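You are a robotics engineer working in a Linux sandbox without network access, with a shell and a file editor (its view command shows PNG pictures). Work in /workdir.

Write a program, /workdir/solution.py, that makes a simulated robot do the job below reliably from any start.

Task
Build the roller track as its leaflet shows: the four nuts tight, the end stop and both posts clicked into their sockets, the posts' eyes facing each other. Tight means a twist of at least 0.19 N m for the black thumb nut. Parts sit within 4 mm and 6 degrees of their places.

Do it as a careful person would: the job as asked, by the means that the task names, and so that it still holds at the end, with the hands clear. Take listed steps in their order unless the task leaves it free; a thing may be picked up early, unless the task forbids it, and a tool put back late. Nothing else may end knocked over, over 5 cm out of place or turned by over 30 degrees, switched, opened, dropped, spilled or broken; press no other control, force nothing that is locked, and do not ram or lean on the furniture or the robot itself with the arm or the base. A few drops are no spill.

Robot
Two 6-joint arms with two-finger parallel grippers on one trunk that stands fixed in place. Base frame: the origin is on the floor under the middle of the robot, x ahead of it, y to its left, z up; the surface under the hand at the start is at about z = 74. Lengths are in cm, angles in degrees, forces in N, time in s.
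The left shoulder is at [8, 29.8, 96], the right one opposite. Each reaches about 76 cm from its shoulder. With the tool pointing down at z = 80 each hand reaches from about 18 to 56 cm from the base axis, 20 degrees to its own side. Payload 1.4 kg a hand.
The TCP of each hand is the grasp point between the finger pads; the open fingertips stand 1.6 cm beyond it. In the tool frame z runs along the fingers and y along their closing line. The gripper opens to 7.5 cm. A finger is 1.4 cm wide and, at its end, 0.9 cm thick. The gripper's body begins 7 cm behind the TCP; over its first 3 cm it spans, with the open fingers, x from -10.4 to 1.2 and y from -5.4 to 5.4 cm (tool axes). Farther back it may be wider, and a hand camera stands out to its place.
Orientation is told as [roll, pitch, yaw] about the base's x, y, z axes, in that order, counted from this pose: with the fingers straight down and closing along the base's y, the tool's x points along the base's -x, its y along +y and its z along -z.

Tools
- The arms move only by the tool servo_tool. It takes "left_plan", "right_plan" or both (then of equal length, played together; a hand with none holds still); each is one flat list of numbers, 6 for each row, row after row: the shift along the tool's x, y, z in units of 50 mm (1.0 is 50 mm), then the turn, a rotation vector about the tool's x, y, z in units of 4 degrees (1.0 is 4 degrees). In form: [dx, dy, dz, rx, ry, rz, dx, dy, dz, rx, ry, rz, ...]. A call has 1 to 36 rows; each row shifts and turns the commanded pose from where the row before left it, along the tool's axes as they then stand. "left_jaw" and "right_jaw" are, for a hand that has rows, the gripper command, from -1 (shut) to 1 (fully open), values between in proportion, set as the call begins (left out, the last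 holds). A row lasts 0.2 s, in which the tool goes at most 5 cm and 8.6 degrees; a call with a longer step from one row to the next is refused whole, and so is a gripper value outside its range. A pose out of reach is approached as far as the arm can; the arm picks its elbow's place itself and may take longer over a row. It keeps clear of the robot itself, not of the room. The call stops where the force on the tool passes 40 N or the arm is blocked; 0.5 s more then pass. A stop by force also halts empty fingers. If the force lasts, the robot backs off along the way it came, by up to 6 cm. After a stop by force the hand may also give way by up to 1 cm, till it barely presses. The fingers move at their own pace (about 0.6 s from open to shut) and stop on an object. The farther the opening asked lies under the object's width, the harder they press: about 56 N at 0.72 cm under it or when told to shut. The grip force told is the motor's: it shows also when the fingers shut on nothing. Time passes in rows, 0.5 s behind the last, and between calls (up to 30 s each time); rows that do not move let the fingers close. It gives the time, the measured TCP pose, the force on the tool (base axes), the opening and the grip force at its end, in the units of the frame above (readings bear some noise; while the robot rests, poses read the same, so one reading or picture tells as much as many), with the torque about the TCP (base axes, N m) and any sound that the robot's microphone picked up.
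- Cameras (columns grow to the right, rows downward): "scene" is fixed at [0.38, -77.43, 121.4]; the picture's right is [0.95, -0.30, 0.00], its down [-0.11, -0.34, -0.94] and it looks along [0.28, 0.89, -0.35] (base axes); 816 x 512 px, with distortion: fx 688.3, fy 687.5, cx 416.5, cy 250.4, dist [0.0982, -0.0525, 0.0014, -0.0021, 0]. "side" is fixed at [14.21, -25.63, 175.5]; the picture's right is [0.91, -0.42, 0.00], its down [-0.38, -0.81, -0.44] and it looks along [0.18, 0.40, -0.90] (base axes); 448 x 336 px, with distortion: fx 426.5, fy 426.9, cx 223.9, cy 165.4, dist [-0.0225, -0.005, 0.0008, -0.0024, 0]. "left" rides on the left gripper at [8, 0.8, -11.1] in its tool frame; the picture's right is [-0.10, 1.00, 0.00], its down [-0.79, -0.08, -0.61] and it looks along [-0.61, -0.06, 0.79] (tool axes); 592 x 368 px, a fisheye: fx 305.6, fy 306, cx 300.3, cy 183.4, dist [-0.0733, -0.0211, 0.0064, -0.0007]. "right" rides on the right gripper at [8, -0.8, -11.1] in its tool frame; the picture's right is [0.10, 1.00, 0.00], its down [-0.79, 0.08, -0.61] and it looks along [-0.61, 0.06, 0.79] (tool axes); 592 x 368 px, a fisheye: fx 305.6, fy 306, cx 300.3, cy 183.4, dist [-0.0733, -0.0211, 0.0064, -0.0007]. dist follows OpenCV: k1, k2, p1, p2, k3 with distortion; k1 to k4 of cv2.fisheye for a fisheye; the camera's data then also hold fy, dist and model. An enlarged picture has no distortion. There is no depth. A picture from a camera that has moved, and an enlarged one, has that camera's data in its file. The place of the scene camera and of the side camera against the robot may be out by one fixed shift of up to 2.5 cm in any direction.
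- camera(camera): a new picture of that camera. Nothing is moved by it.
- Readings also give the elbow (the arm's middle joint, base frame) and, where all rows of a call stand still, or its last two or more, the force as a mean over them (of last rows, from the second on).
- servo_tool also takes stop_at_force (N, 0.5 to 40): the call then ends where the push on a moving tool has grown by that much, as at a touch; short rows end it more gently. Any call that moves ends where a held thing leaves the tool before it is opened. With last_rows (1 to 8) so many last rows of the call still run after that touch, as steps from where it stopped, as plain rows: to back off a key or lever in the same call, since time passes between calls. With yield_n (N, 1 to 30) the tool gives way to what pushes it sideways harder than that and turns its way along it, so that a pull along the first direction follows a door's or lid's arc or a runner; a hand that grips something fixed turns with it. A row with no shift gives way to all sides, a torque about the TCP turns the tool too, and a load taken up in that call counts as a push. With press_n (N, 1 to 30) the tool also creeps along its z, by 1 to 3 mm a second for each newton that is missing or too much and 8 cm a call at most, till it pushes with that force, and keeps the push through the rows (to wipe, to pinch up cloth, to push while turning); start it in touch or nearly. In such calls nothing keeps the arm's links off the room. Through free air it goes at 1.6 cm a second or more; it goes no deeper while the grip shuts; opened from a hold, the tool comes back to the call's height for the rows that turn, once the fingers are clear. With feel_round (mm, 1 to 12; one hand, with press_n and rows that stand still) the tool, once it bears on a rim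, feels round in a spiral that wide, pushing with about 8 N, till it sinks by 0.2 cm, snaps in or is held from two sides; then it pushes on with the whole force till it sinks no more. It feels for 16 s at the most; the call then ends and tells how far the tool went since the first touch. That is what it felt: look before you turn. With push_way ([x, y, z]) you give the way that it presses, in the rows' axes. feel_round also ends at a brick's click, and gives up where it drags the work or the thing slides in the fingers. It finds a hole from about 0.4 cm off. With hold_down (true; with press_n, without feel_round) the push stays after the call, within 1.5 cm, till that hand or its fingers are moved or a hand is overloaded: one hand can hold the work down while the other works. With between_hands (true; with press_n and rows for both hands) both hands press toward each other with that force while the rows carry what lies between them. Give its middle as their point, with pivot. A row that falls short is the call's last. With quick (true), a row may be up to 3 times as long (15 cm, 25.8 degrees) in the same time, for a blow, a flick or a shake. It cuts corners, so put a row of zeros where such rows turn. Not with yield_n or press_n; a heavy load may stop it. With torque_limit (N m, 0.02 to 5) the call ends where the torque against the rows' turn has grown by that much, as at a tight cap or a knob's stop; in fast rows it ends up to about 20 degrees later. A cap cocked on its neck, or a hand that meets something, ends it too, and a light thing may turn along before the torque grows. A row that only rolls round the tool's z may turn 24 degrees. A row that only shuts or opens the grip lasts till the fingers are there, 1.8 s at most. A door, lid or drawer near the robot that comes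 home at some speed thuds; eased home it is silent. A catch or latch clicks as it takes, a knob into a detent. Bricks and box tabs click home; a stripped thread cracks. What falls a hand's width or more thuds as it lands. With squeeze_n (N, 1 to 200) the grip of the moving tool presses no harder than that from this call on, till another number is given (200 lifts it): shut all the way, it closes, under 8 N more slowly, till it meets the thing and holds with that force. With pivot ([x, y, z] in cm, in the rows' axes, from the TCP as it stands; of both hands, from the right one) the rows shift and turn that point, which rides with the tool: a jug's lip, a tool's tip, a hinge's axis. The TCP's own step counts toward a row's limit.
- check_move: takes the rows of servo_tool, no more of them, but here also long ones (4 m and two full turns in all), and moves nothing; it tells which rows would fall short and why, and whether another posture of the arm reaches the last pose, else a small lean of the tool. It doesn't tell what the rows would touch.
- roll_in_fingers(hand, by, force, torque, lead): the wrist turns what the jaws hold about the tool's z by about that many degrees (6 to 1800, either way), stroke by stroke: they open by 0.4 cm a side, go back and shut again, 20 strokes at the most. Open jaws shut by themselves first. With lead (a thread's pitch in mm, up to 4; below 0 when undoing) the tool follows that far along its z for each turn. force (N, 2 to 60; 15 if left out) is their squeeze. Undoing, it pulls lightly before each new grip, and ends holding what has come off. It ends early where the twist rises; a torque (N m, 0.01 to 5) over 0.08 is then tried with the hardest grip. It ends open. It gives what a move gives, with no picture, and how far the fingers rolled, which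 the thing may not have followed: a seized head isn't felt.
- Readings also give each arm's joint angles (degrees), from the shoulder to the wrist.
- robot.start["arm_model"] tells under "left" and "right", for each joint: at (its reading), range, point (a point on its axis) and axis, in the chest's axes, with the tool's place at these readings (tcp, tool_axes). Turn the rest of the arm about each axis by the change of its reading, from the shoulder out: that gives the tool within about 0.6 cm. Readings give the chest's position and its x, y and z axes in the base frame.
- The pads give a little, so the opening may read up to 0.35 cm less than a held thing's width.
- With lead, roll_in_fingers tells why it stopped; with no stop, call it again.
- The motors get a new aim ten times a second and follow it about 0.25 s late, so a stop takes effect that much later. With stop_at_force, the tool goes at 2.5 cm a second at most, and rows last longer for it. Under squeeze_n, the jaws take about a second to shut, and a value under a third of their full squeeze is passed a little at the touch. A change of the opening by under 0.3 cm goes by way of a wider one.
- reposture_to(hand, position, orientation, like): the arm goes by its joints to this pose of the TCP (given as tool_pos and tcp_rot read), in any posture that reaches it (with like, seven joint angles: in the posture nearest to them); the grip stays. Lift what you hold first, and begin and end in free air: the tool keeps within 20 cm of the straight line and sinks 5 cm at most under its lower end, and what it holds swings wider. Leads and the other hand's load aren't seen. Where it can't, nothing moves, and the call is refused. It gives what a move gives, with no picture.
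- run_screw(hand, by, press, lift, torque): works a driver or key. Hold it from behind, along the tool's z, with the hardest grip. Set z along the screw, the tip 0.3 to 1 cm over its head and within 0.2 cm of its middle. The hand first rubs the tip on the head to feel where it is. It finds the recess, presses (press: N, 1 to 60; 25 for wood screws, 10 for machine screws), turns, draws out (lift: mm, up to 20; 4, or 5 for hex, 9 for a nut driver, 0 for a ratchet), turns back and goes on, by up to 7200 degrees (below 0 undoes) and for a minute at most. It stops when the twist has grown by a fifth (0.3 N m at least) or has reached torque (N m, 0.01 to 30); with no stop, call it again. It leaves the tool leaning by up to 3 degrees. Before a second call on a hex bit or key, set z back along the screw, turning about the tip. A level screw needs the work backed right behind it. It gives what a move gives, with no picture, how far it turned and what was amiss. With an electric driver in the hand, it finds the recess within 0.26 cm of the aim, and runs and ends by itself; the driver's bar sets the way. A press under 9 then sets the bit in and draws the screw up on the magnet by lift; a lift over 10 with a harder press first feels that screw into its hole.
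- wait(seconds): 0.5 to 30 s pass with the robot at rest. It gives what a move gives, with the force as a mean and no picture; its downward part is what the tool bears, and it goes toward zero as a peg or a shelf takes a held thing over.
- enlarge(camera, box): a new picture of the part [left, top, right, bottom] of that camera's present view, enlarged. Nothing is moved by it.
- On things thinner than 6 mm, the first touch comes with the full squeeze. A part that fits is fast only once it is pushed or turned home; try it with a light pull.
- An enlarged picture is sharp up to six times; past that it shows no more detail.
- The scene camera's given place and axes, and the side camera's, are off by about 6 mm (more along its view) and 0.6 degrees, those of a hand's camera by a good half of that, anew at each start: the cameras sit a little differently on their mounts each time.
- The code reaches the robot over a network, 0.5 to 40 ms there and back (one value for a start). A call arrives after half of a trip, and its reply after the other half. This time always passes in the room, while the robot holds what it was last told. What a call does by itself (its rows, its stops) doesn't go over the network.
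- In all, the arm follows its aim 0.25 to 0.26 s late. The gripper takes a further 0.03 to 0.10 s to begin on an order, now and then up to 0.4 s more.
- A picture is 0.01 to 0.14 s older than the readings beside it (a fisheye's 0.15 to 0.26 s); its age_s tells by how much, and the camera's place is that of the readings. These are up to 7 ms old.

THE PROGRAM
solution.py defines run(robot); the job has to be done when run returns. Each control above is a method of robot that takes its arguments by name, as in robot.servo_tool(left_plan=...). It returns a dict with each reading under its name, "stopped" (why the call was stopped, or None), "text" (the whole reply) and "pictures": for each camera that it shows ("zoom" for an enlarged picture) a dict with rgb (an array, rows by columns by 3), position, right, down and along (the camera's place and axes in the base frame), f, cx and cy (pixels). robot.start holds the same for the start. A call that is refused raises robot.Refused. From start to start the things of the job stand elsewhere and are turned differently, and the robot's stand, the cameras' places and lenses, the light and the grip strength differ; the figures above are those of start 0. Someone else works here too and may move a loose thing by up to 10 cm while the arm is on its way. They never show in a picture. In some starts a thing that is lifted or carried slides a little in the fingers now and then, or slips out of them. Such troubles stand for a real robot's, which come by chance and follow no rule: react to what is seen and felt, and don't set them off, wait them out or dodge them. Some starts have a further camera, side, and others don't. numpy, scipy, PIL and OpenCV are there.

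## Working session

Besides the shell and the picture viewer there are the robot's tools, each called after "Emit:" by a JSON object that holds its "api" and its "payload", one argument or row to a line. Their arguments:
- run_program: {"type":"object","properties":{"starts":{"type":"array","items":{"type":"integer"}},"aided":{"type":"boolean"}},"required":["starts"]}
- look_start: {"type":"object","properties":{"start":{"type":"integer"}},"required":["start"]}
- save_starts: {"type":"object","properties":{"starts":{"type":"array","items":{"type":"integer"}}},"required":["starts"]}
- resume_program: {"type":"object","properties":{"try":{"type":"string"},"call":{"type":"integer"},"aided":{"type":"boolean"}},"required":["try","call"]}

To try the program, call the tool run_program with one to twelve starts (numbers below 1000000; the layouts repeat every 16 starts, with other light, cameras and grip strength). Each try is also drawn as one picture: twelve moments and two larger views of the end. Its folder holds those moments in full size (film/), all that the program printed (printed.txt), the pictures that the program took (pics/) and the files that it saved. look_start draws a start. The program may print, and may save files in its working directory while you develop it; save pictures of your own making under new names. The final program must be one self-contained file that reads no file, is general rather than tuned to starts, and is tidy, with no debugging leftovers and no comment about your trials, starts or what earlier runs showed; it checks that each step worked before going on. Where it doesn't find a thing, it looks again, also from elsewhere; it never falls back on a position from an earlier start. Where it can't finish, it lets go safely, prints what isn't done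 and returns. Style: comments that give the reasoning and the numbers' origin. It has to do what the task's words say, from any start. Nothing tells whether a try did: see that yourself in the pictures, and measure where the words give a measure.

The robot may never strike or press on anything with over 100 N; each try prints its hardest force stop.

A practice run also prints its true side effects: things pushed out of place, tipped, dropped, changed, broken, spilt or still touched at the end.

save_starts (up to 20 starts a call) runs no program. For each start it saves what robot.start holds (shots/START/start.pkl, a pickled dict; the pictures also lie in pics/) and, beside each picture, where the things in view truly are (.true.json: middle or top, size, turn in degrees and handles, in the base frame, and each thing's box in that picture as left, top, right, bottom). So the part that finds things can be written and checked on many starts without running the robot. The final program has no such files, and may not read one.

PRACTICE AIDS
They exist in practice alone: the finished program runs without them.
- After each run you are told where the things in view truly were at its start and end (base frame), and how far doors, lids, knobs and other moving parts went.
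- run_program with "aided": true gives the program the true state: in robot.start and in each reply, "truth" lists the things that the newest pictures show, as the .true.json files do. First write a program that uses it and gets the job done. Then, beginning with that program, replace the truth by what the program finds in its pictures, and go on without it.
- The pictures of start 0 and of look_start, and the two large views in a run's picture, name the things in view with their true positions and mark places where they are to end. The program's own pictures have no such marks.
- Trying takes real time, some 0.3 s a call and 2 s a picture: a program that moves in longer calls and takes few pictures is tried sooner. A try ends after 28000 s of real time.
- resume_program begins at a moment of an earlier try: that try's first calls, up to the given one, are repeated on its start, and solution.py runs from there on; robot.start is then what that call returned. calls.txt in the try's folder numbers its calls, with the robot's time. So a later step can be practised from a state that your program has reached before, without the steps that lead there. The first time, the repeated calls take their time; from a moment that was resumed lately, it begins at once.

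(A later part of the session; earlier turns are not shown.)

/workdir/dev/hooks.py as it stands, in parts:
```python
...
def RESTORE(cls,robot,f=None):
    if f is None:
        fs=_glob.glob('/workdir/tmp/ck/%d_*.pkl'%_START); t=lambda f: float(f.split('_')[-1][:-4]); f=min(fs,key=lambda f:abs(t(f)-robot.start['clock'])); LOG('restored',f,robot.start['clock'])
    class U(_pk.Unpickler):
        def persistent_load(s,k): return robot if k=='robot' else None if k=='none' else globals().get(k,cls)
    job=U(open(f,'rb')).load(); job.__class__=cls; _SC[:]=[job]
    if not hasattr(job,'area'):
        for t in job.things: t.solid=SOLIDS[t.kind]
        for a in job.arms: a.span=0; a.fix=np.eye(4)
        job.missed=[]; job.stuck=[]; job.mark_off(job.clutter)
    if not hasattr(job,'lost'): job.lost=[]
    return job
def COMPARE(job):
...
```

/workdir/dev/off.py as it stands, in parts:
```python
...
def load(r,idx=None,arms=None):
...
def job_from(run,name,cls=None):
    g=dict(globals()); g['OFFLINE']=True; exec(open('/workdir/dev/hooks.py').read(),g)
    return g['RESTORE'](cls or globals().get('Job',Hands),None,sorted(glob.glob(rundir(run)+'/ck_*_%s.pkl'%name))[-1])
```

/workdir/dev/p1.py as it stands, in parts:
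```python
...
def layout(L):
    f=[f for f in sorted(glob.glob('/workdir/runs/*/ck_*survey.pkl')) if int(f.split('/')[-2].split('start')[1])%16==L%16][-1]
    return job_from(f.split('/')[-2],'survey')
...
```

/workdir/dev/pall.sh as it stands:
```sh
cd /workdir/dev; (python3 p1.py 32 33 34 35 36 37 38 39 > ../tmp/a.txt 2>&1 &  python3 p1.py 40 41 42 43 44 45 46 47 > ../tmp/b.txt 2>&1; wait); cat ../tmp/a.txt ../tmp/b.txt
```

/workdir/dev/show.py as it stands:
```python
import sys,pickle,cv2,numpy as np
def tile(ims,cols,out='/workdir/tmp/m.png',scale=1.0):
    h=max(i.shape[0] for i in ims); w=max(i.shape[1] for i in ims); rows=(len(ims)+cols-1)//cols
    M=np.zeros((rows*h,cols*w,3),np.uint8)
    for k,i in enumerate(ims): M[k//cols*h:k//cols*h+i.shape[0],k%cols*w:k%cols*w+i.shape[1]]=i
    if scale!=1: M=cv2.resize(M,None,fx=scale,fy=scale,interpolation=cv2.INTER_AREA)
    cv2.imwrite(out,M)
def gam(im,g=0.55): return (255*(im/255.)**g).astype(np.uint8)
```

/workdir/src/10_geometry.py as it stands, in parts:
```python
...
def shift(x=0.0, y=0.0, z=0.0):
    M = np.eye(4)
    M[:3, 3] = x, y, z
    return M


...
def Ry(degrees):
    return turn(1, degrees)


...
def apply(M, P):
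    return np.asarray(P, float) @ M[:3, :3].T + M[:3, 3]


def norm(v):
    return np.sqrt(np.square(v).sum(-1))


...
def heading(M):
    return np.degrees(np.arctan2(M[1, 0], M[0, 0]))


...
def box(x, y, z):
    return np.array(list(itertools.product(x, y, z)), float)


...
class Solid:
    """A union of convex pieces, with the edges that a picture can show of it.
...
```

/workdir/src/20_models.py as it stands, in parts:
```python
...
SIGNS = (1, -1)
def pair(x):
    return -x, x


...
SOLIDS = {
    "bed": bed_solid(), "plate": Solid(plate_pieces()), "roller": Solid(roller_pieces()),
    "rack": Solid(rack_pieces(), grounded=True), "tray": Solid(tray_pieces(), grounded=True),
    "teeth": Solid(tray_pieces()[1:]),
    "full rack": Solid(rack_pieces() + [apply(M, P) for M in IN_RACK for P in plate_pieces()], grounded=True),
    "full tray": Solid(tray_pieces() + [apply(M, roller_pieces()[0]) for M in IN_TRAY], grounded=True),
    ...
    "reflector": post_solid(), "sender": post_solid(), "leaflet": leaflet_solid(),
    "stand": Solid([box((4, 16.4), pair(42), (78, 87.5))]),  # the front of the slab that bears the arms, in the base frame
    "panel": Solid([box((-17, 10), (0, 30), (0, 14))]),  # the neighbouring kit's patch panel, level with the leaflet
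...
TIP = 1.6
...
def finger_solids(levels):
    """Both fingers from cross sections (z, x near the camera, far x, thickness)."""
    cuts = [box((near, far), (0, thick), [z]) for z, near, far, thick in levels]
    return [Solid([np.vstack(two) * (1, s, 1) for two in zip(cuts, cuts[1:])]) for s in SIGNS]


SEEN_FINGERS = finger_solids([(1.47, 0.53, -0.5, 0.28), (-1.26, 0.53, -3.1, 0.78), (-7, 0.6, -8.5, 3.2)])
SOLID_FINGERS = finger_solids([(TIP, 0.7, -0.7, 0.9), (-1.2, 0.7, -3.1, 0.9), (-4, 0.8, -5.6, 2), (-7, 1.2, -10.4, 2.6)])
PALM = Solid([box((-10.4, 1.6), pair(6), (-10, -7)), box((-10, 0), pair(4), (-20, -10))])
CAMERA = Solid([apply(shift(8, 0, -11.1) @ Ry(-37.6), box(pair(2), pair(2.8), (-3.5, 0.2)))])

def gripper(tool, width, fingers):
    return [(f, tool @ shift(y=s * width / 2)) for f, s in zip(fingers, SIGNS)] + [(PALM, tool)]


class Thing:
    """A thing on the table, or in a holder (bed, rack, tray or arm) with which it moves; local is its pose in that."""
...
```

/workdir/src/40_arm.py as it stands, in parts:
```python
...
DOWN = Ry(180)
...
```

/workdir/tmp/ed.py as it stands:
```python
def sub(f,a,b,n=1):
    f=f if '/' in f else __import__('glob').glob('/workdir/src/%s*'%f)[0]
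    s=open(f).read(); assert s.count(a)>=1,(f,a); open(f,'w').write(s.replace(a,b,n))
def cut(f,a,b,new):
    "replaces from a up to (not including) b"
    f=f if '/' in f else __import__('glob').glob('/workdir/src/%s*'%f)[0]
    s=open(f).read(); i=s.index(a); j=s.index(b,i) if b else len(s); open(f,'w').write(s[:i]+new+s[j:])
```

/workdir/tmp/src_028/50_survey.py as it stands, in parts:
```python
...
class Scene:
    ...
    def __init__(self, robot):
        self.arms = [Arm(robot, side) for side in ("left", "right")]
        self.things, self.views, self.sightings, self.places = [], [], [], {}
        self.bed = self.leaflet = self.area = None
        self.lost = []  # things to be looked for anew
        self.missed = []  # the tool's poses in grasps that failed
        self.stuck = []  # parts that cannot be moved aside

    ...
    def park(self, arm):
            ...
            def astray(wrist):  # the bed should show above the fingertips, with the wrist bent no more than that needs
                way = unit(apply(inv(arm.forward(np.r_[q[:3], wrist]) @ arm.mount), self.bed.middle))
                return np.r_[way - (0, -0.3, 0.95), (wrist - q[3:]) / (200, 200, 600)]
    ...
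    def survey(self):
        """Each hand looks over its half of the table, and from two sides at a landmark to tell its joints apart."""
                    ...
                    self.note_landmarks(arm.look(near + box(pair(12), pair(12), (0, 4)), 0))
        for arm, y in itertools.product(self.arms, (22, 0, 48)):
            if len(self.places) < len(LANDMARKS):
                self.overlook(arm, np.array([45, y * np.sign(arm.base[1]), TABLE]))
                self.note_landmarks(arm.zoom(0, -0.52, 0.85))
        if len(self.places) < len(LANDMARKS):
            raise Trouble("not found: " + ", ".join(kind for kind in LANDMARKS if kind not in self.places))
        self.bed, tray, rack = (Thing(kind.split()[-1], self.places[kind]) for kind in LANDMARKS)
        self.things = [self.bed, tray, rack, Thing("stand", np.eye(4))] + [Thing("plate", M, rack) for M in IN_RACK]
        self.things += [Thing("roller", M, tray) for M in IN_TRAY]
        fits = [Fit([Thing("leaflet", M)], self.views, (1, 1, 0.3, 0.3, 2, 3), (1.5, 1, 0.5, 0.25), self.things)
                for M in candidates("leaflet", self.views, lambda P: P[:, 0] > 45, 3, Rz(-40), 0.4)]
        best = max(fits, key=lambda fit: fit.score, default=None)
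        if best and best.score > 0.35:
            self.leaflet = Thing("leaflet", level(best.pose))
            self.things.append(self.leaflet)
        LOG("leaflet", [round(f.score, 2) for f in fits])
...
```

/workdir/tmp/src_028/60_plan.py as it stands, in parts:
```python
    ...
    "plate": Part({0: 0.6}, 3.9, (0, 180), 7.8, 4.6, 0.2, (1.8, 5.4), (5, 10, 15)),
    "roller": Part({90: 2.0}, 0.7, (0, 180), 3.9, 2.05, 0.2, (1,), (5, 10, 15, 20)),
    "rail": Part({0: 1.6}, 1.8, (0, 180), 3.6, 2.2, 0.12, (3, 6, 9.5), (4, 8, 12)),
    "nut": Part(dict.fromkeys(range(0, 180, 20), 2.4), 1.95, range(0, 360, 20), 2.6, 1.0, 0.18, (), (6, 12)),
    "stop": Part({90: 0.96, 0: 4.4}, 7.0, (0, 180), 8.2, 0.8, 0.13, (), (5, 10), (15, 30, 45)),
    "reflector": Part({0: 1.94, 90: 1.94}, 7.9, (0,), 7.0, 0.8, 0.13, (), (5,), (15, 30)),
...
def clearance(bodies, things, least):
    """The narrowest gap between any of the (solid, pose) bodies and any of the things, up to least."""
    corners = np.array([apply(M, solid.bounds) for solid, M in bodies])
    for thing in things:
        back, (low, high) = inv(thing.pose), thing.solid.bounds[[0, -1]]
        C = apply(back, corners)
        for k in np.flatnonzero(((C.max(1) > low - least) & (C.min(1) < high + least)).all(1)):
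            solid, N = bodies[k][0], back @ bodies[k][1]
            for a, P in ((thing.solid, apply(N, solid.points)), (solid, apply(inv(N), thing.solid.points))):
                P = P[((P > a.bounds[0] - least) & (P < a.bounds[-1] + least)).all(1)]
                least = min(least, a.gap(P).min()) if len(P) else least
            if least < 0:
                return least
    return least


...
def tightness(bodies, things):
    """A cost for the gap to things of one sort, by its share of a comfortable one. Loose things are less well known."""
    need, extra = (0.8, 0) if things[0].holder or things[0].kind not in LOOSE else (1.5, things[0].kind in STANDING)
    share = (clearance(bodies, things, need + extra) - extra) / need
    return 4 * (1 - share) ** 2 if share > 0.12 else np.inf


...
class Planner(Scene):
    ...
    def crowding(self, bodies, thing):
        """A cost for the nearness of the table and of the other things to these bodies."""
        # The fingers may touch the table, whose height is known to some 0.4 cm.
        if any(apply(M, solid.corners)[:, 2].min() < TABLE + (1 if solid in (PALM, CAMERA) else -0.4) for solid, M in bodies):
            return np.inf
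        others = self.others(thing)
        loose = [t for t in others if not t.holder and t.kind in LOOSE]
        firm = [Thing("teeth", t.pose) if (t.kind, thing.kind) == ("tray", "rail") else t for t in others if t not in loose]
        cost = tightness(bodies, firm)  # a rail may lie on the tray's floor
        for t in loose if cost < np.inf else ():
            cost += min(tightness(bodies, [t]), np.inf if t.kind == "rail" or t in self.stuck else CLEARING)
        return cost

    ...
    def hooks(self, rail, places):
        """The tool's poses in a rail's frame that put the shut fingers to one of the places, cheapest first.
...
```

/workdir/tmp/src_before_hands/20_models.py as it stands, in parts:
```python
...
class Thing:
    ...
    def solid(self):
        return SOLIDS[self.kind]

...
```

```bash
cd /workdir/dev; cat > q3.py <<'EOF'
from off import *
SOLID_FINGERS=finger_solids([(TIP, 0.7, -0.7, 0.9), (-1.2, 0.7, -4.1, 1.0), (-4, 0.8, -7.3, 2), (-7, 1.2, -10.4, 2.6)])
st=Thing('stand',np.eye(4))
for s,w in((48,7.5),(49,3.8)):
    D=pickle.load(open(f'/workdir/runs/030_start{s}/map.pkl','rb'))
    B=[(shift(sh)@M,row) for M,sh,why,row in D if sh is not None and 'body' in why and row>3]
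    print(s,len(B),len(D),set(why[:40] for M,sh,why,row in D))
    R=np.array([[clearance(gripper(M,w,SOLID_FINGERS)[:2],[st],6),clearance([(PALM,M)],[st],6),clearance([(CAMERA,M)],[st],6),*M[:3,3],heading(M@DOWN),*M[:2,2]] for M,row in B])
    k=np.argsort(-R[:,:2].min(1)); print(R[k][:14]); print(np.percentile(R[:,:2].min(1),[0,10,25,50,75,90,100]), np.percentile(R[:,2],[0,10,25,50]))
EOF
python3 q3.py
```

```text
48 130 130 {"the arm would meet the robot's body"}
[[  6.     6.    -1.66  30.4   14.98  78.62  -0.74   0.37   0.26]
 [  6.     6.    -1.57  31.1   21.73  78.11  -4.81   0.46   0.15]
 [  6.     6.    -1.78  26.6    5.22  76.07  -5.16   0.12  -0.02]
 [  6.     6.    -1.83  25.8   34.44  75.55   6.08   0.04   0.07]
 [  6.     5.68  -1.81  28.2   35.2   75.97 -13.02   0.16  -0.27]
 [  6.     5.31  -1.82  31.    27.78  76.89   7.42   0.45   0.21]
 [  6.     4.52  -1.86  30.7   25.65  78.71  19.4    0.43   0.2 ]
 [  6.     4.15  -1.87  30.8    2.97  75.98  29.42   0.47   0.05]
 [  6.     4.08  -2.41  28.2   24.83  75.68 -27.54   0.24  -0.03]
 [  3.65   3.21   3.1   21.4   25.19  81.24   0.02   0.02   0.06]
 [  3.08   1.91  -1.9   27.2   -6.87  78.99  48.7    0.39   0.02]
 [  2.23   1.68  -2.36  24.    17.59  81.06  -3.67   0.43  -0.17]
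 [  2.24   1.43  -2.11  24.8   -6.95  78.06 -42.6    0.12  -0.36]
 [  1.7    0.81  -2.62  22.1   29.65  77.43  15.41   0.15   0.15]]
[-1.46 -0.83 -0.55 -0.13  0.11  0.87  6.  ] [-2.91 -1.95 -0.91  2.08]
49 129 130 {'every row is in reach', "the arm would meet the robot's body"}
[[  6.     6.    -1.78  28.    21.94  76.51   1.05   0.19   0.17]
 [  6.     6.    -1.8   28.     8.84  76.17   0.96   0.15   0.31]
 [  6.     6.    -1.89  29.8    9.51  75.74   6.17   0.3    0.24]
 [  6.     6.    -1.66  30.8   18.58  76.93  -1.81   0.41   0.23]
 [  6.     5.57  -2.19  29.2   16.66  78.74  -8.9    0.36   0.24]
 [  6.     5.37  -1.9   30.4   33.52  77.99  18.7    0.37  -0.15]
 [  6.     5.2   -2.17  29.    21.39  75.96 -15.45   0.24   0.07]
 [  6.     5.18  -2.28  29.8   -4.2   76.22 -25.85   0.36   0.08]
 [  6.     5.12  -1.9   30.4   -7.17  78.01  16.19   0.37  -0.1 ]
 [  6.     4.25  -1.85  26.1   12.18  76.07  20.38   0.1   -0.24]
 [  6.     4.12  -2.36  29.8   10.33  77.23 -19.97   0.37  -0.14]
 [  6.     3.21  -1.71  28.8   18.22  78.76  34.53   0.3    0.37]
 [  5.01   3.14  -2.84  28.4    1.18  77.22 -42.8    0.4   -0.04]
 [  6.     3.01  -2.56  29.4    6.47  78.26 -31.27   0.41  -0.16]]
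[-2.18 -1.93 -1.5  -0.77  0.02  3.04  6.  ] [-3.15 -2.21 -1.66  1.47]
```

```bash
cd /workdir/dev; cat > q3.py <<'EOF'
from off import *
B=[]
for s,w in((48,7.5),(49,3.8)):
    D=pickle.load(open(f'/workdir/runs/030_start{s}/map.pkl','rb'))
    B+=[(shift(sh)@M,w) for M,sh,why,row in D if sh is not None and 'body' in why and row>3 and M[1,3]<23]
def edges(V,n=9):
    return np.vstack([np.linspace(a,b,n) for i,a in enumerate(V) for b in V[:i]])
def parts(p,w):
    xf,zt,py,px,cx,cy,cb,cf,ft,fx,pz=p
    F=np.vstack([edges(np.vstack([box((.7,-.7),(w/2,w/2+.9),[TIP]),box((1.2,fx),(w/2,w/2+ft),[-7])]))*(1,s,1) for s in SIGNS])
    return F,edges(box((px,1.2),pair(py),(-10,pz))),edges(apply(shift(8,0.8,-11.1)@Ry(-37.6),box(pair(cx),pair(cy),(cb,cf))))
def each(p):
    P={w:parts(p,w) for w in(7.5,3.8)}; out=[]
    for M,w in B:
        o=[]
        for Q in P[w]:
            Q=apply(M,Q); d=np.c_[Q[:,0]-p[0],Q[:,2]-p[1]]; o.append((norm(d.clip(0))+d.max(1).clip(None,0)).min())
        out.append(o)
    return np.array(out)
p0=np.array([16.4,85.5,5.4,-10.4,2,2.8,-3.5,.2,1.6,-9,-7])
r=least_squares(lambda p:np.r_[each(p).min(1),(p-p0)*.05],p0,loss='soft_l1',f_scale=.2,diff_step=1e-3)
print(r.x); E=each(r.x); print(len(E),np.bincount(E.argmin(1)),np.percentile(E.min(1),[0,5,25,50,75,95,100]))
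EOF
python3 q3.py; python3 - <<'EOF'
import cv2
a=cv2.imread('/workdir/start0/pics/000_scene.png'); cv2.imwrite('/workdir/tmp/m.png',cv2.resize(a,None,fx=1.4,fy=1.4))
EOF
```

```text
[ 16.    86.65   4.24 -10.32   0.56   1.1   -2.93  -0.3    3.04  -9.65  -2.37]
170 [88 54 28] [-0.75 -0.31 -0.13 -0.02  0.14  0.39  0.67]
```

View /workdir/tmp/m.png

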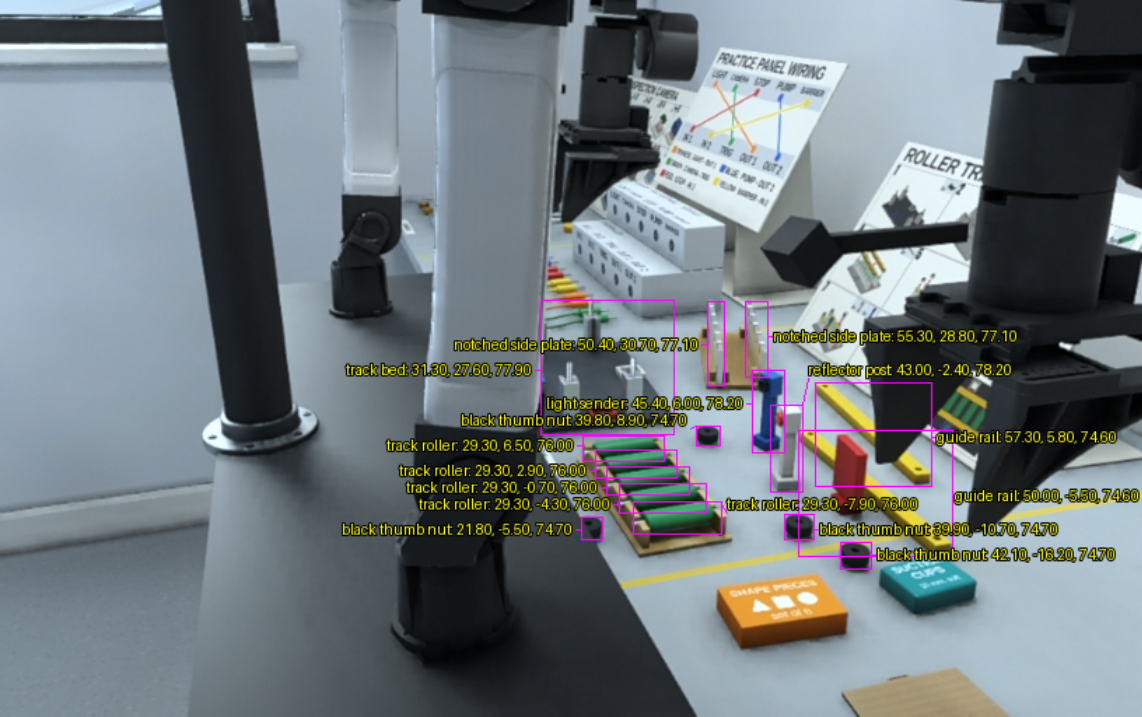

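```bash
cd /workdir; cat runs/028*/log.txt | grep ' down ' | sed -E 's/[][]/ /g' | awk '{print $6, $12}' | python3 -c "
import sys,numpy as np
A=np.loadtxt(sys.stdin); print(np.percentile(A[:,1],[50,75,90,95,98,100])); print(A[(A[:,1]>9)|(abs(A[:,0])>.3)].tolist())"
PYTHONPATH=tmp python3 - <<'EOF'
from ed import *
sub('20','(-1.2, 0.7, -3.1, 0.9), (-4, 0.8, -5.6, 2), (-7, 1.2, -10.4, 2.6)])','(-1.2, 0.7, -4.1, 1), (-4, 0.8, -7.3, 2), (-7, 1.2, -10.4, 2.6)])')
sub('20','box(pair(2), pair(2.8), (-3.5, 0.2)))])','box(pair(1.4), pair(2.2), (-3.2, 0.1)))])\nGUARD = Solid([box((-10.6, 1.4), pair(5), (-10, -2.4))])  # what the robot keeps clear of its stand, as check_move tells')
sub('20','box((4, 16.4), pair(42), (78, 87.5))','box((4, 16.4), pair(42), (78, 87))')
sub('50','''        self.bed = self.leaflet = self.area = None''','''        self.bed = self.leaflet = self.area = None
        self.stand = Thing("stand", np.eye(4))''')
sub('50','rack, Thing("stand", np.eye(4))]','rack, self.stand]')
sub('50','''arm.mount), self.bed.middle))''','''arm.mount), self.bed.middle + (0, 0, 3)))''')
sub('60','''        cost = tightness(bodies, firm)  # a rail may lie on the tray's floor
''','''        cost = tightness(bodies, firm)  # a rail may lie on the tray's floor
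        share = clearance([(GUARD, M) for solid, M in bodies if solid is PALM], [self.stand], 1.4) / 1.4
        cost += 8 * (1 - share) ** 2 if share > 0.12 else np.inf
''')
sub('60','''    corners = np.array([apply(M, solid.bounds) for solid, M in bodies])
''','''    corners = np.array([apply(M, solid.bounds) for solid, M in bodies]).reshape(-1, 8, 3)
''')
sub('60','0.2, (1,), (5, 10, 15, 20))','0.2, (1, 1.8), (5, 10, 15, 20))')
sub('60','0.18, (), (6, 12))','0.18, (), (6, 12, 17))')
sub('60','0: 4.4}, 7.0,','0: 4.4}, 7.3,')
sub('/workdir/dev/hooks.py',"    if not hasattr(job,'lost')","""    for t in job.things:
        if t.kind not in ('box',): t.solid=SOLIDS[t.kind]
        if t.kind=='stand': job.stand=t
    for a in job.arms: a.miss=getattr(a,'miss',np.zeros(6))
    if not hasattr(job,'lost')""")
sub('/workdir/dev/p1.py',"sorted(glob.glob('/workdir/runs/*/ck_*survey.pkl')) if int(f.split('/')[-2].split('start')[1])%16==L%16]","sorted(glob.glob('/workdir/runs/*/ck_*survey.pkl')) if int(f.split('/')[-2].split('start')[1])%16==L%16]")
EOF
time dev/pall.sh
```

```text
[ 0.3   0.8   1.3   1.66  9.98 34.8 ]
[[-5.97, -0.3], [-0.39, 34.8], [-2.5, 0.8], [-1.82, 26.4], [-0.17, 13.5], [0.06, 9.5], [-0.15, 14.8], [-2.9, 0.5], [-0.82, 0.6], [-0.34, -0.1], [-0.35, 0.5]]bash: dev/pall.sh: Permission denied

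real	0m0.001s
user	0m0.001s
sys	0m0.000s
```

```bash
cd /workdir; ls; wc -l src/*; cat build.sh; ls dev; ls runs | tail -20
```

```text
__pycache__
build.sh
dev
mont.py
pics
runs
shots
solution.py
src
start0
tmp
   178 src/10_geometry.py
   150 src/20_models.py
   255 src/30_vision.py
   172 src/35_search.py
   264 src/40_arm.py
   256 src/50_survey.py
   345 src/60_plan.py
   332 src/70_hands.py
   113 src/80_job.py
  2065 total
#!/bin/bash
# build.sh [extra dev file...] : development build; build.sh final : the tidy program
cd /workdir
if [ "$1" = final ]; then cat src/*.py > solution.py; else
 (echo "import os; os.environ['OMP_NUM_THREADS']=os.environ['OPENBLAS_NUM_THREADS']='1'"; cat src/*.py dev/hooks.py "$@") > solution.py; fi
python3 -m py_compile solution.py
__pycache__
ba.py
base.py
ck.sh
d1.py
d10.py
d11.py
d12.py
d13.py
d14.py
d15.py
d16.py
d17.py
d18.py
d19.py
d2.py
d20.py
d21.py
d22.py
d23.py
d24.py
d25.py
d26.py
d27.py
d28.py
d29.py
d3.py
d30.py
d31.py
d32.py
d4.py
d5.py
d6.py
d7.py
d8.py
d9.py
e10.py
e11.py
e12.py
e13.py
e14.py
e15.py
e16.py
e17.py
e18.py
e2.py
e3.py
e4.py
e5.py
e6.py
e7.py
e8.py
e9.py
e_survey.py
f1.py
f2.py
f3.py
g1.py
g2.py
g3.py
hooks.py
k1.py
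k2.py
k3.py
kin0.py
lg.sh
models0.py
off.py
p1.py
p2.py
p3.py
pall.sh
plot.py
prof.py
q1.py
q2.py
q3.py
show.py
t.py
t1.py
t2.py
t3.py
t4.py
t5.py
t6.py
top.py
tri.py
v.py
vis.py
w.py
027_start36
027_start37
027_start42
027_start43
027_start46
028_start48
028_start49
028_start50
028_start51
028_start52
028_start53
028_start54
028_start55
028_start56
028_start57
028_start58
028_start59
029_start48
030_start48
030_start49
```

```bash
cd /workdir; cat src/10_geometry.py src/20_models.py
```

```text
"""Builds the roller track: side plates, rollers, rails, nuts, end stop and posts, in the leaflet's order.

The arms read some degrees off, and the fits are a millimetre wide. So the hand cameras do the measuring: wire models
of the parts are fitted to the edges in their pictures. That first calibrates each arm, then finds each part just
before it is gripped, and last shows the held part and its seat in one picture, whatever the arm's error is.

Lengths are in cm, angles in degrees, poses are 4 x 4 matrices in the base frame unless they are named otherwise.
"""
import functools
import itertools

import cv2
import numpy as np
from scipy.optimize import least_squares
from scipy.spatial import ConvexHull
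from scipy.spatial.transform import Rotation

TABLE = 74.0  # the surface's height, from the task


class Trouble(Exception):
    """A step did not work out; the text says what was seen or felt."""


class Astray(Trouble):
    """A thing is not where it was thought to be."""

    def __init__(self, thing, what):
        super().__init__("the %s %s" % (thing.kind, what))
        self.thing = thing


# ---------------------------------------------------------------------------------------------------------- geometry

def shift(x=0.0, y=0.0, z=0.0):
    M = np.eye(4)
    M[:3, 3] = x, y, z
    return M


def turn(axis, degrees):
    M = np.eye(4)
    i, j = (axis + 1) % 3, (axis + 2) % 3
    M[i, i] = M[j, j] = np.cos(np.radians(degrees))
    M[j, i] = np.sin(np.radians(degrees))
    M[i, j] = -M[j, i]
    return M


def Rx(degrees):
    return turn(0, degrees)


def Ry(degrees):
    return turn(1, degrees)


def Rz(degrees):
    return turn(2, degrees)


def step(x):
    """The pose that shifts by x[:3] and turns by the rotation vector x[3:]."""
    M = shift(*x[:3])
    M[:3, :3] = cv2.Rodrigues(np.radians(np.asarray(x[3:], float)))[0]
    return M


def twist(M):
    """The inverse of step."""
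    return np.r_[M[:3, 3], Rotation.from_matrix(M[:3, :3]).as_rotvec(degrees=True)]


def inv(M):
    N = np.eye(4)
    N[:3, :3], N[:3, 3] = M[:3, :3].T, -M[:3, 3] @ M[:3, :3]
    return N


def apply(M, P):
    return np.asarray(P, float) @ M[:3, :3].T + M[:3, 3]


def norm(v):
    return np.sqrt(np.square(v).sum(-1))


def unit(v):
    return v / (norm(v)[..., None] + 1e-12)


def cross(a, b):
    return a[..., [1, 2, 0]] * b[..., [2, 0, 1]] - a[..., [2, 0, 1]] * b[..., [1, 2, 0]]


def heading(M):
    return np.degrees(np.arctan2(M[1, 0], M[0, 0]))


def tilt(M):
    return np.degrees(np.arccos(min(abs(M[2, 2]), 1.0)))


def level(M):
    """The upright frame at the place of M."""
    return shift(*M[:3, 3]) @ Rz(heading(M))


def first(items):
    return items[0]


def ramp(x, zero, one):
    return np.clip((x - zero) / (one - zero), 0, 1)


def box(x, y, z):
    return np.array(list(itertools.product(x, y, z)), float)


def drum(levels, sides=24):
    """Corners of a round body about z from (radius, height) pairs; its mean radius is the one given."""
    a = np.arange(sides) * 2 * np.pi / sides
    ring = np.c_[np.cos(a), np.sin(a)] * 2 / (1 + np.cos(np.pi / sides))
    return np.vstack([np.c_[r * ring, np.full(sides, z)] for r, z in levels])


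class Solid:
    """A union of convex pieces, with the edges that a picture can show of it.

    Each edge is (start, end, normal of one face, normal of the other). holes are rims in an upper face. With
    grounded, edges on z = 0 are left out, because the contact shadow smears them.
    """

    def __init__(self, pieces, holes=(), grounded=False):
        planes, edges = [], []
        for V in pieces:
            hull = ConvexHull(V)
            faces = hull.equations
            planes.append(faces[np.unique(np.round(faces, 4), axis=0, return_index=True)[1]])
            edges += [[*V[np.delete(corners, k)], faces[i, :3], faces[j, :3]]
                      for i, corners in enumerate(hull.simplices) for k, j in enumerate(hull.neighbors[i])
                      if j > i and faces[i, :3] @ faces[j, :3] < 0.9999]
        self.planes, self.first = np.vstack(planes), np.cumsum([0] + [len(p) for p in planes[:-1]])
        self.corners = np.vstack(pieces)
        self.bounds = box(*zip(self.corners.min(0), self.corners.max(0)))
        self.middle = self.bounds.mean(0)
        self.radius = norm(self.corners - self.middle).max()
        points = np.vstack([np.linspace(a, b, 2 + int(norm(b - a) / 0.5)) for a, b, _, _ in edges])
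        self.points = points[np.unique(np.round(points / 0.3), axis=0, return_index=True)[1]]
        kept = []
        for a, b, m, n in edges:
            if grounded and max(a[2], b[2]) < 1e-3:
                continue
            # Where another piece covers either face, the edge is only a seam.
            P = a + np.linspace(0.0125, 0.9875, 40)[:, None] * (b - a)
            bare = np.minimum(self.gap(P + 0.01 * (m - unit(n - m * (m @ n)))),
                              self.gap(P + 0.01 * (n - unit(m - n * (m @ n))))) >= 0
            kept += [[a + (b - a) * i / 40, a + (b - a) * j / 40, m, n]
                     for i, j in np.flatnonzero(np.diff(np.r_[0, bare, 0])).reshape(-1, 2)]
        sharp = [m @ n < 0.85 for _, _, m, n in kept]  # blunter edges are facets of a round face
        kept += [[a, b, (0, 0, 1), (0, 0, 1)] for rim in holes for a, b in zip(rim, np.roll(rim, 1, 0))]
        self.edges = np.array(kept, float)
        self.sharp = np.array(sharp + [True] * (len(kept) - len(sharp)))

    def gap(self, P):
        """How far the points are outside; a little too small off the corners, negative inside."""
        return np.maximum.reduceat(P @ self.planes[:, :3].T + self.planes[:, 3], self.first, axis=1).min(1)

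    def hides(self, P, eye, margin=0.0):
        """Which of the lines from the points to the eye pass through the solid."""
        a = (P @ self.planes[:, :3].T + self.planes[:, 3] - margin).astype(np.float32)
        b = (self.planes[:, :3] @ eye + self.planes[:, 3] - margin).astype(np.float32)
        t = a / (a - b + 1e-9)
        enter, leave = np.where(a > 0, np.where(b > 0, 2, t), 0), np.where((a <= 0) & (b > 0), t, 1)
        return (np.maximum.reduceat(enter, self.first, axis=1) < np.minimum.reduceat(leave, self.first, axis=1)).any(1)


# ------------------------------------------------------------------------------------------------------------ models
# All sizes were measured by fitting these shapes to close pictures of the kit. The bed's frame has x along the track
# toward the red socket, y toward the white socket and z up from the table.

PITCH, GAUGE, STUD_X, SOCKET_Y = 3.6, 3.6, 10.8, 6.2
BED_TOP, SOCKET_TOP, PILLAR_TOP, RAIL_TOP, STUD_TOP = 1.0, 1.78, 5.6, 6.8, 7.8
SIGNS = (1, -1)


def pair(x):
    return -x, x


def bed_solid():
    floor = BED_TOP - 0.05  # the board's rounded edge shows this much lower than its top
    pieces = [box(pair(12.5), pair(8), (0, floor))]
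    pillar = [np.vstack([box((10.03, 11.6), pair(0.89), (floor, 5.42)), box((10.17, 11.6), pair(0.89), [PILLAR_TOP])]),
              drum([(0.29, PILLAR_TOP), (0.29, STUD_TOP - 0.08), (0.21, STUD_TOP)], 16) + (STUD_X, 0, 0)]
    pillar += [np.vstack([box((9.2, 10.03), (s * 0.34, s * 0.89), (floor, 5.42)),
                          box((9.2, 10.17), (s * 0.51, s * 0.89), [PILLAR_TOP])]) for s in SIGNS]
    pieces += [P * (sx, 1, 1) + (0, sy * GAUGE, 0) for sx in SIGNS for sy in SIGNS for P in pillar]
    wall = np.vstack([box([r], pair(r), [z]) for r, z in
                      ((1.5, floor), (1.5, SOCKET_TOP), (1.23, SOCKET_TOP), (1.13, 1.63), (1.13, floor))])
    pieces += [apply(shift(*at) @ Rz(a), wall) for at in ((0, SOCKET_Y), (0, -SOCKET_Y), (STUD_X, 0))
               for a in (0, 90, 180, 270)]
    return Solid(pieces, grounded=True)


def teeth(length, notch):
    """The x ranges between five notches of that half width."""
    cuts = [-length] + [i * PITCH + s * notch for i in range(-2, 3) for s in (-1, 1)] + [length]
    return list(zip(cuts[::2], cuts[1::2]))


def plate_pieces():
    return [box(pair(9.9), pair(0.3), (0, 3.14))] + [
        np.vstack([box(a, pair(0.3), (3.14, 4.44)), box(b, pair(0.3), [4.6])])
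        for a, b in zip(teeth(9.9, 0.34), teeth(9.9, 0.49))]


def rack_pieces():
    return [box(pair(9.5), pair(4.2), (0, 0.75))] + [
        box((7 * sx, 9 * sx), (2.6 * sy + 0.45 * s, 2.6 * sy + 1.2 * s), (0.75, 2.18))
        for sx, sy, s in itertools.product(SIGNS, repeat=3)]


def tray_pieces():
    return [box(pair(9.4), pair(4.4), (0, 0.45))] + [
        box(x, (3.3 * s, 3.9 * s), (0.45, 2.5)) for x in teeth(9.0, 0.35) for s in SIGNS]


def roller_pieces():
    return [apply(Rx(90), P) for P in [drum([(0.88, -3.1), (1, -2.98), (1, 2.98), (0.88, 3.1)])] +
            [drum([(0.29, 3.1 * s), (0.29, 4.14 * s), (0.24, 4.19 * s)], 16) for s in SIGNS]]


def post_solid():
    """The eye looks along y."""
    return Solid([box(pair(1.1), pair(1.1), (0, 1.17)), box(pair(0.575), pair(0.575), (1.17, 6.25)),
                  box(pair(0.97), pair(0.76), (6.25, 8.36)),
                  apply(shift(z=7.32) @ Rx(-90), drum([(0.67, 0.76), (0.67, 1.16)]))])


def on_leaflet(up, along, out=(0,)):
    """Points on the leaning leaflet. Its frame lies under the last panel, the one with the track from above."""
    return apply(shift(-2.4, 0, 0.6) @ Ry(-60), box(up, along, out))


def leaflet_solid():
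    rims = [on_leaflet(up, along)[[0, 1, 3, 2]] for up, along in
            (((0.8, 27), (-6.4, 33.8)), ((0.8, 27), (7.0, 20.4)), ((9.5, 18.3), (-6.4, 33.8)), ((1.2, 8.1), pair(5.3)))]
    return Solid([on_leaflet((0, 31), (-7.3, 34.7), (-0.3, 0))], rims)


IN_RACK = [shift(0, 2.6 * s, 0.8) for s in SIGNS]
IN_TRAY = [shift(PITCH * i, 0, 2.0) for i in range(-2, 3)]
SOLIDS = {
    "bed": bed_solid(), "plate": Solid(plate_pieces()), "roller": Solid(roller_pieces()),
    "rack": Solid(rack_pieces(), grounded=True), "tray": Solid(tray_pieces(), grounded=True),
    "teeth": Solid(tray_pieces()[1:]),
    "full rack": Solid(rack_pieces() + [apply(M, P) for M in IN_RACK for P in plate_pieces()], grounded=True),
    "full tray": Solid(tray_pieces() + [apply(M, roller_pieces()[0]) for M in IN_TRAY], grounded=True),
    "rail": Solid([box(pair(11.82), pair(0.8), (0, 1.16))],
                  [drum([(0.34, 1.16)], 16) + (s * STUD_X, 0, 0) for s in SIGNS]),
    "nut": Solid([drum([(1.2, 0.4), (1.2, 1.4)]), drum([(0.6, 0), (0.6, 0.4)], 8)], [drum([(0.4, 1.4)], 16)], True),
    "stop": Solid([box(pair(1.1), pair(1.1), (0, 1.17)), box(pair(0.48), pair(2.2), (1.35, 6.85))]),
    "reflector": post_solid(), "sender": post_solid(), "leaflet": leaflet_solid(),
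    "stand": Solid([box((4, 16.4), pair(42), (78, 87))]),  # the front of the slab that bears the arms, in the base frame
    "panel": Solid([box((-17, 10), (0, 30), (0, 14))]),  # the neighbouring kit's patch panel, level with the leaflet
}


def resting(kind, down):
    """The pose in which a part lies on the table with that side down, its middle over the origin."""
    faces, middle = ConvexHull(SOLIDS[kind].corners).equations, SOLIDS[kind].middle
    face = faces[np.argmax(faces[:, :3] @ down / -(faces[:, :3] @ middle + faces[:, 3]))]
    axis = cross(face[:3], np.array([0, 0, -1]))
    M = step(np.r_[0, 0, -face[3], unit(axis) * np.degrees(np.arccos(-face[2]))])
    return shift(*-apply(M, middle)[:2]) @ M


RESTS = {kind: [np.eye(4)] for kind in ("rack", "tray", "plate", "rail", "nut")} | {"roller": [shift(z=1)]}
RESTS |= {kind: [np.eye(4), resting(kind, (1, 0, 0))] for kind in ("stop", "reflector", "sender")}

# The gripper in the tool frame. A finger is a wedge that flares away from the camera; its inner face is at y = 0.
TIP = 1.6
FINGER_OUTLINE = np.array([  # as the hand camera sees it: outer edge, tip, and the far edge of the inner face
    [0.53, 2.4, -5.18], [0.51, 0.77, -1.26], [0.5, 0.36, 1.08], [0.53, 0.25, 1.47], [0.48, 0.04, 1.43],
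    [-0.46, -0.01, 1.47], [-1.77, 0.0, 0.16], [-2.98, 0.08, -1.19], [-4.75, 0.2, -3.17]])


def finger_solids(levels):
    """Both fingers from cross sections (z, x near the camera, far x, thickness)."""
    cuts = [box((near, far), (0, thick), [z]) for z, near, far, thick in levels]
    return [Solid([np.vstack(two) * (1, s, 1) for two in zip(cuts, cuts[1:])]) for s in SIGNS]


SEEN_FINGERS = finger_solids([(1.47, 0.53, -0.5, 0.28), (-1.26, 0.53, -3.1, 0.78), (-7, 0.6, -8.5, 3.2)])
SOLID_FINGERS = finger_solids([(TIP, 0.7, -0.7, 0.9), (-1.2, 0.7, -4.1, 1), (-4, 0.8, -7.3, 2), (-7, 1.2, -10.4, 2.6)])
PALM = Solid([box((-10.4, 1.6), pair(6), (-10, -7)), box((-10, 0), pair(4), (-20, -10))])
CAMERA = Solid([apply(shift(8, 0, -11.1) @ Ry(-37.6), box(pair(1.4), pair(2.2), (-3.2, 0.1)))])
GUARD = Solid([box((-10.6, 1.4), pair(5), (-10, -2.4))])  # what the robot keeps clear of its stand, as check_move tells


def gripper(tool, width, fingers):
    return [(f, tool @ shift(y=s * width / 2)) for f, s in zip(fingers, SIGNS)] + [(PALM, tool)]


class Thing:
    """A thing on the table, or in a holder (bed, rack, tray or arm) with which it moves; local is its pose in that."""

    def __init__(self, kind, local, holder=None, solid=None):
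        self.kind, self.local, self.holder, self.solid = kind, local, holder, solid or SOLIDS[kind]

    def put(self, pose, holder):
        self.local, self.holder = inv(holder.pose) @ pose if holder else pose, holder

    @property
    def pose(self):
        return self.holder.pose @ self.local if self.holder else self.local

    @property
    def middle(self):
        return apply(self.pose, self.solid.middle)

    @property
    def bounds(self):
        return apply(self.pose, self.solid.bounds)
```

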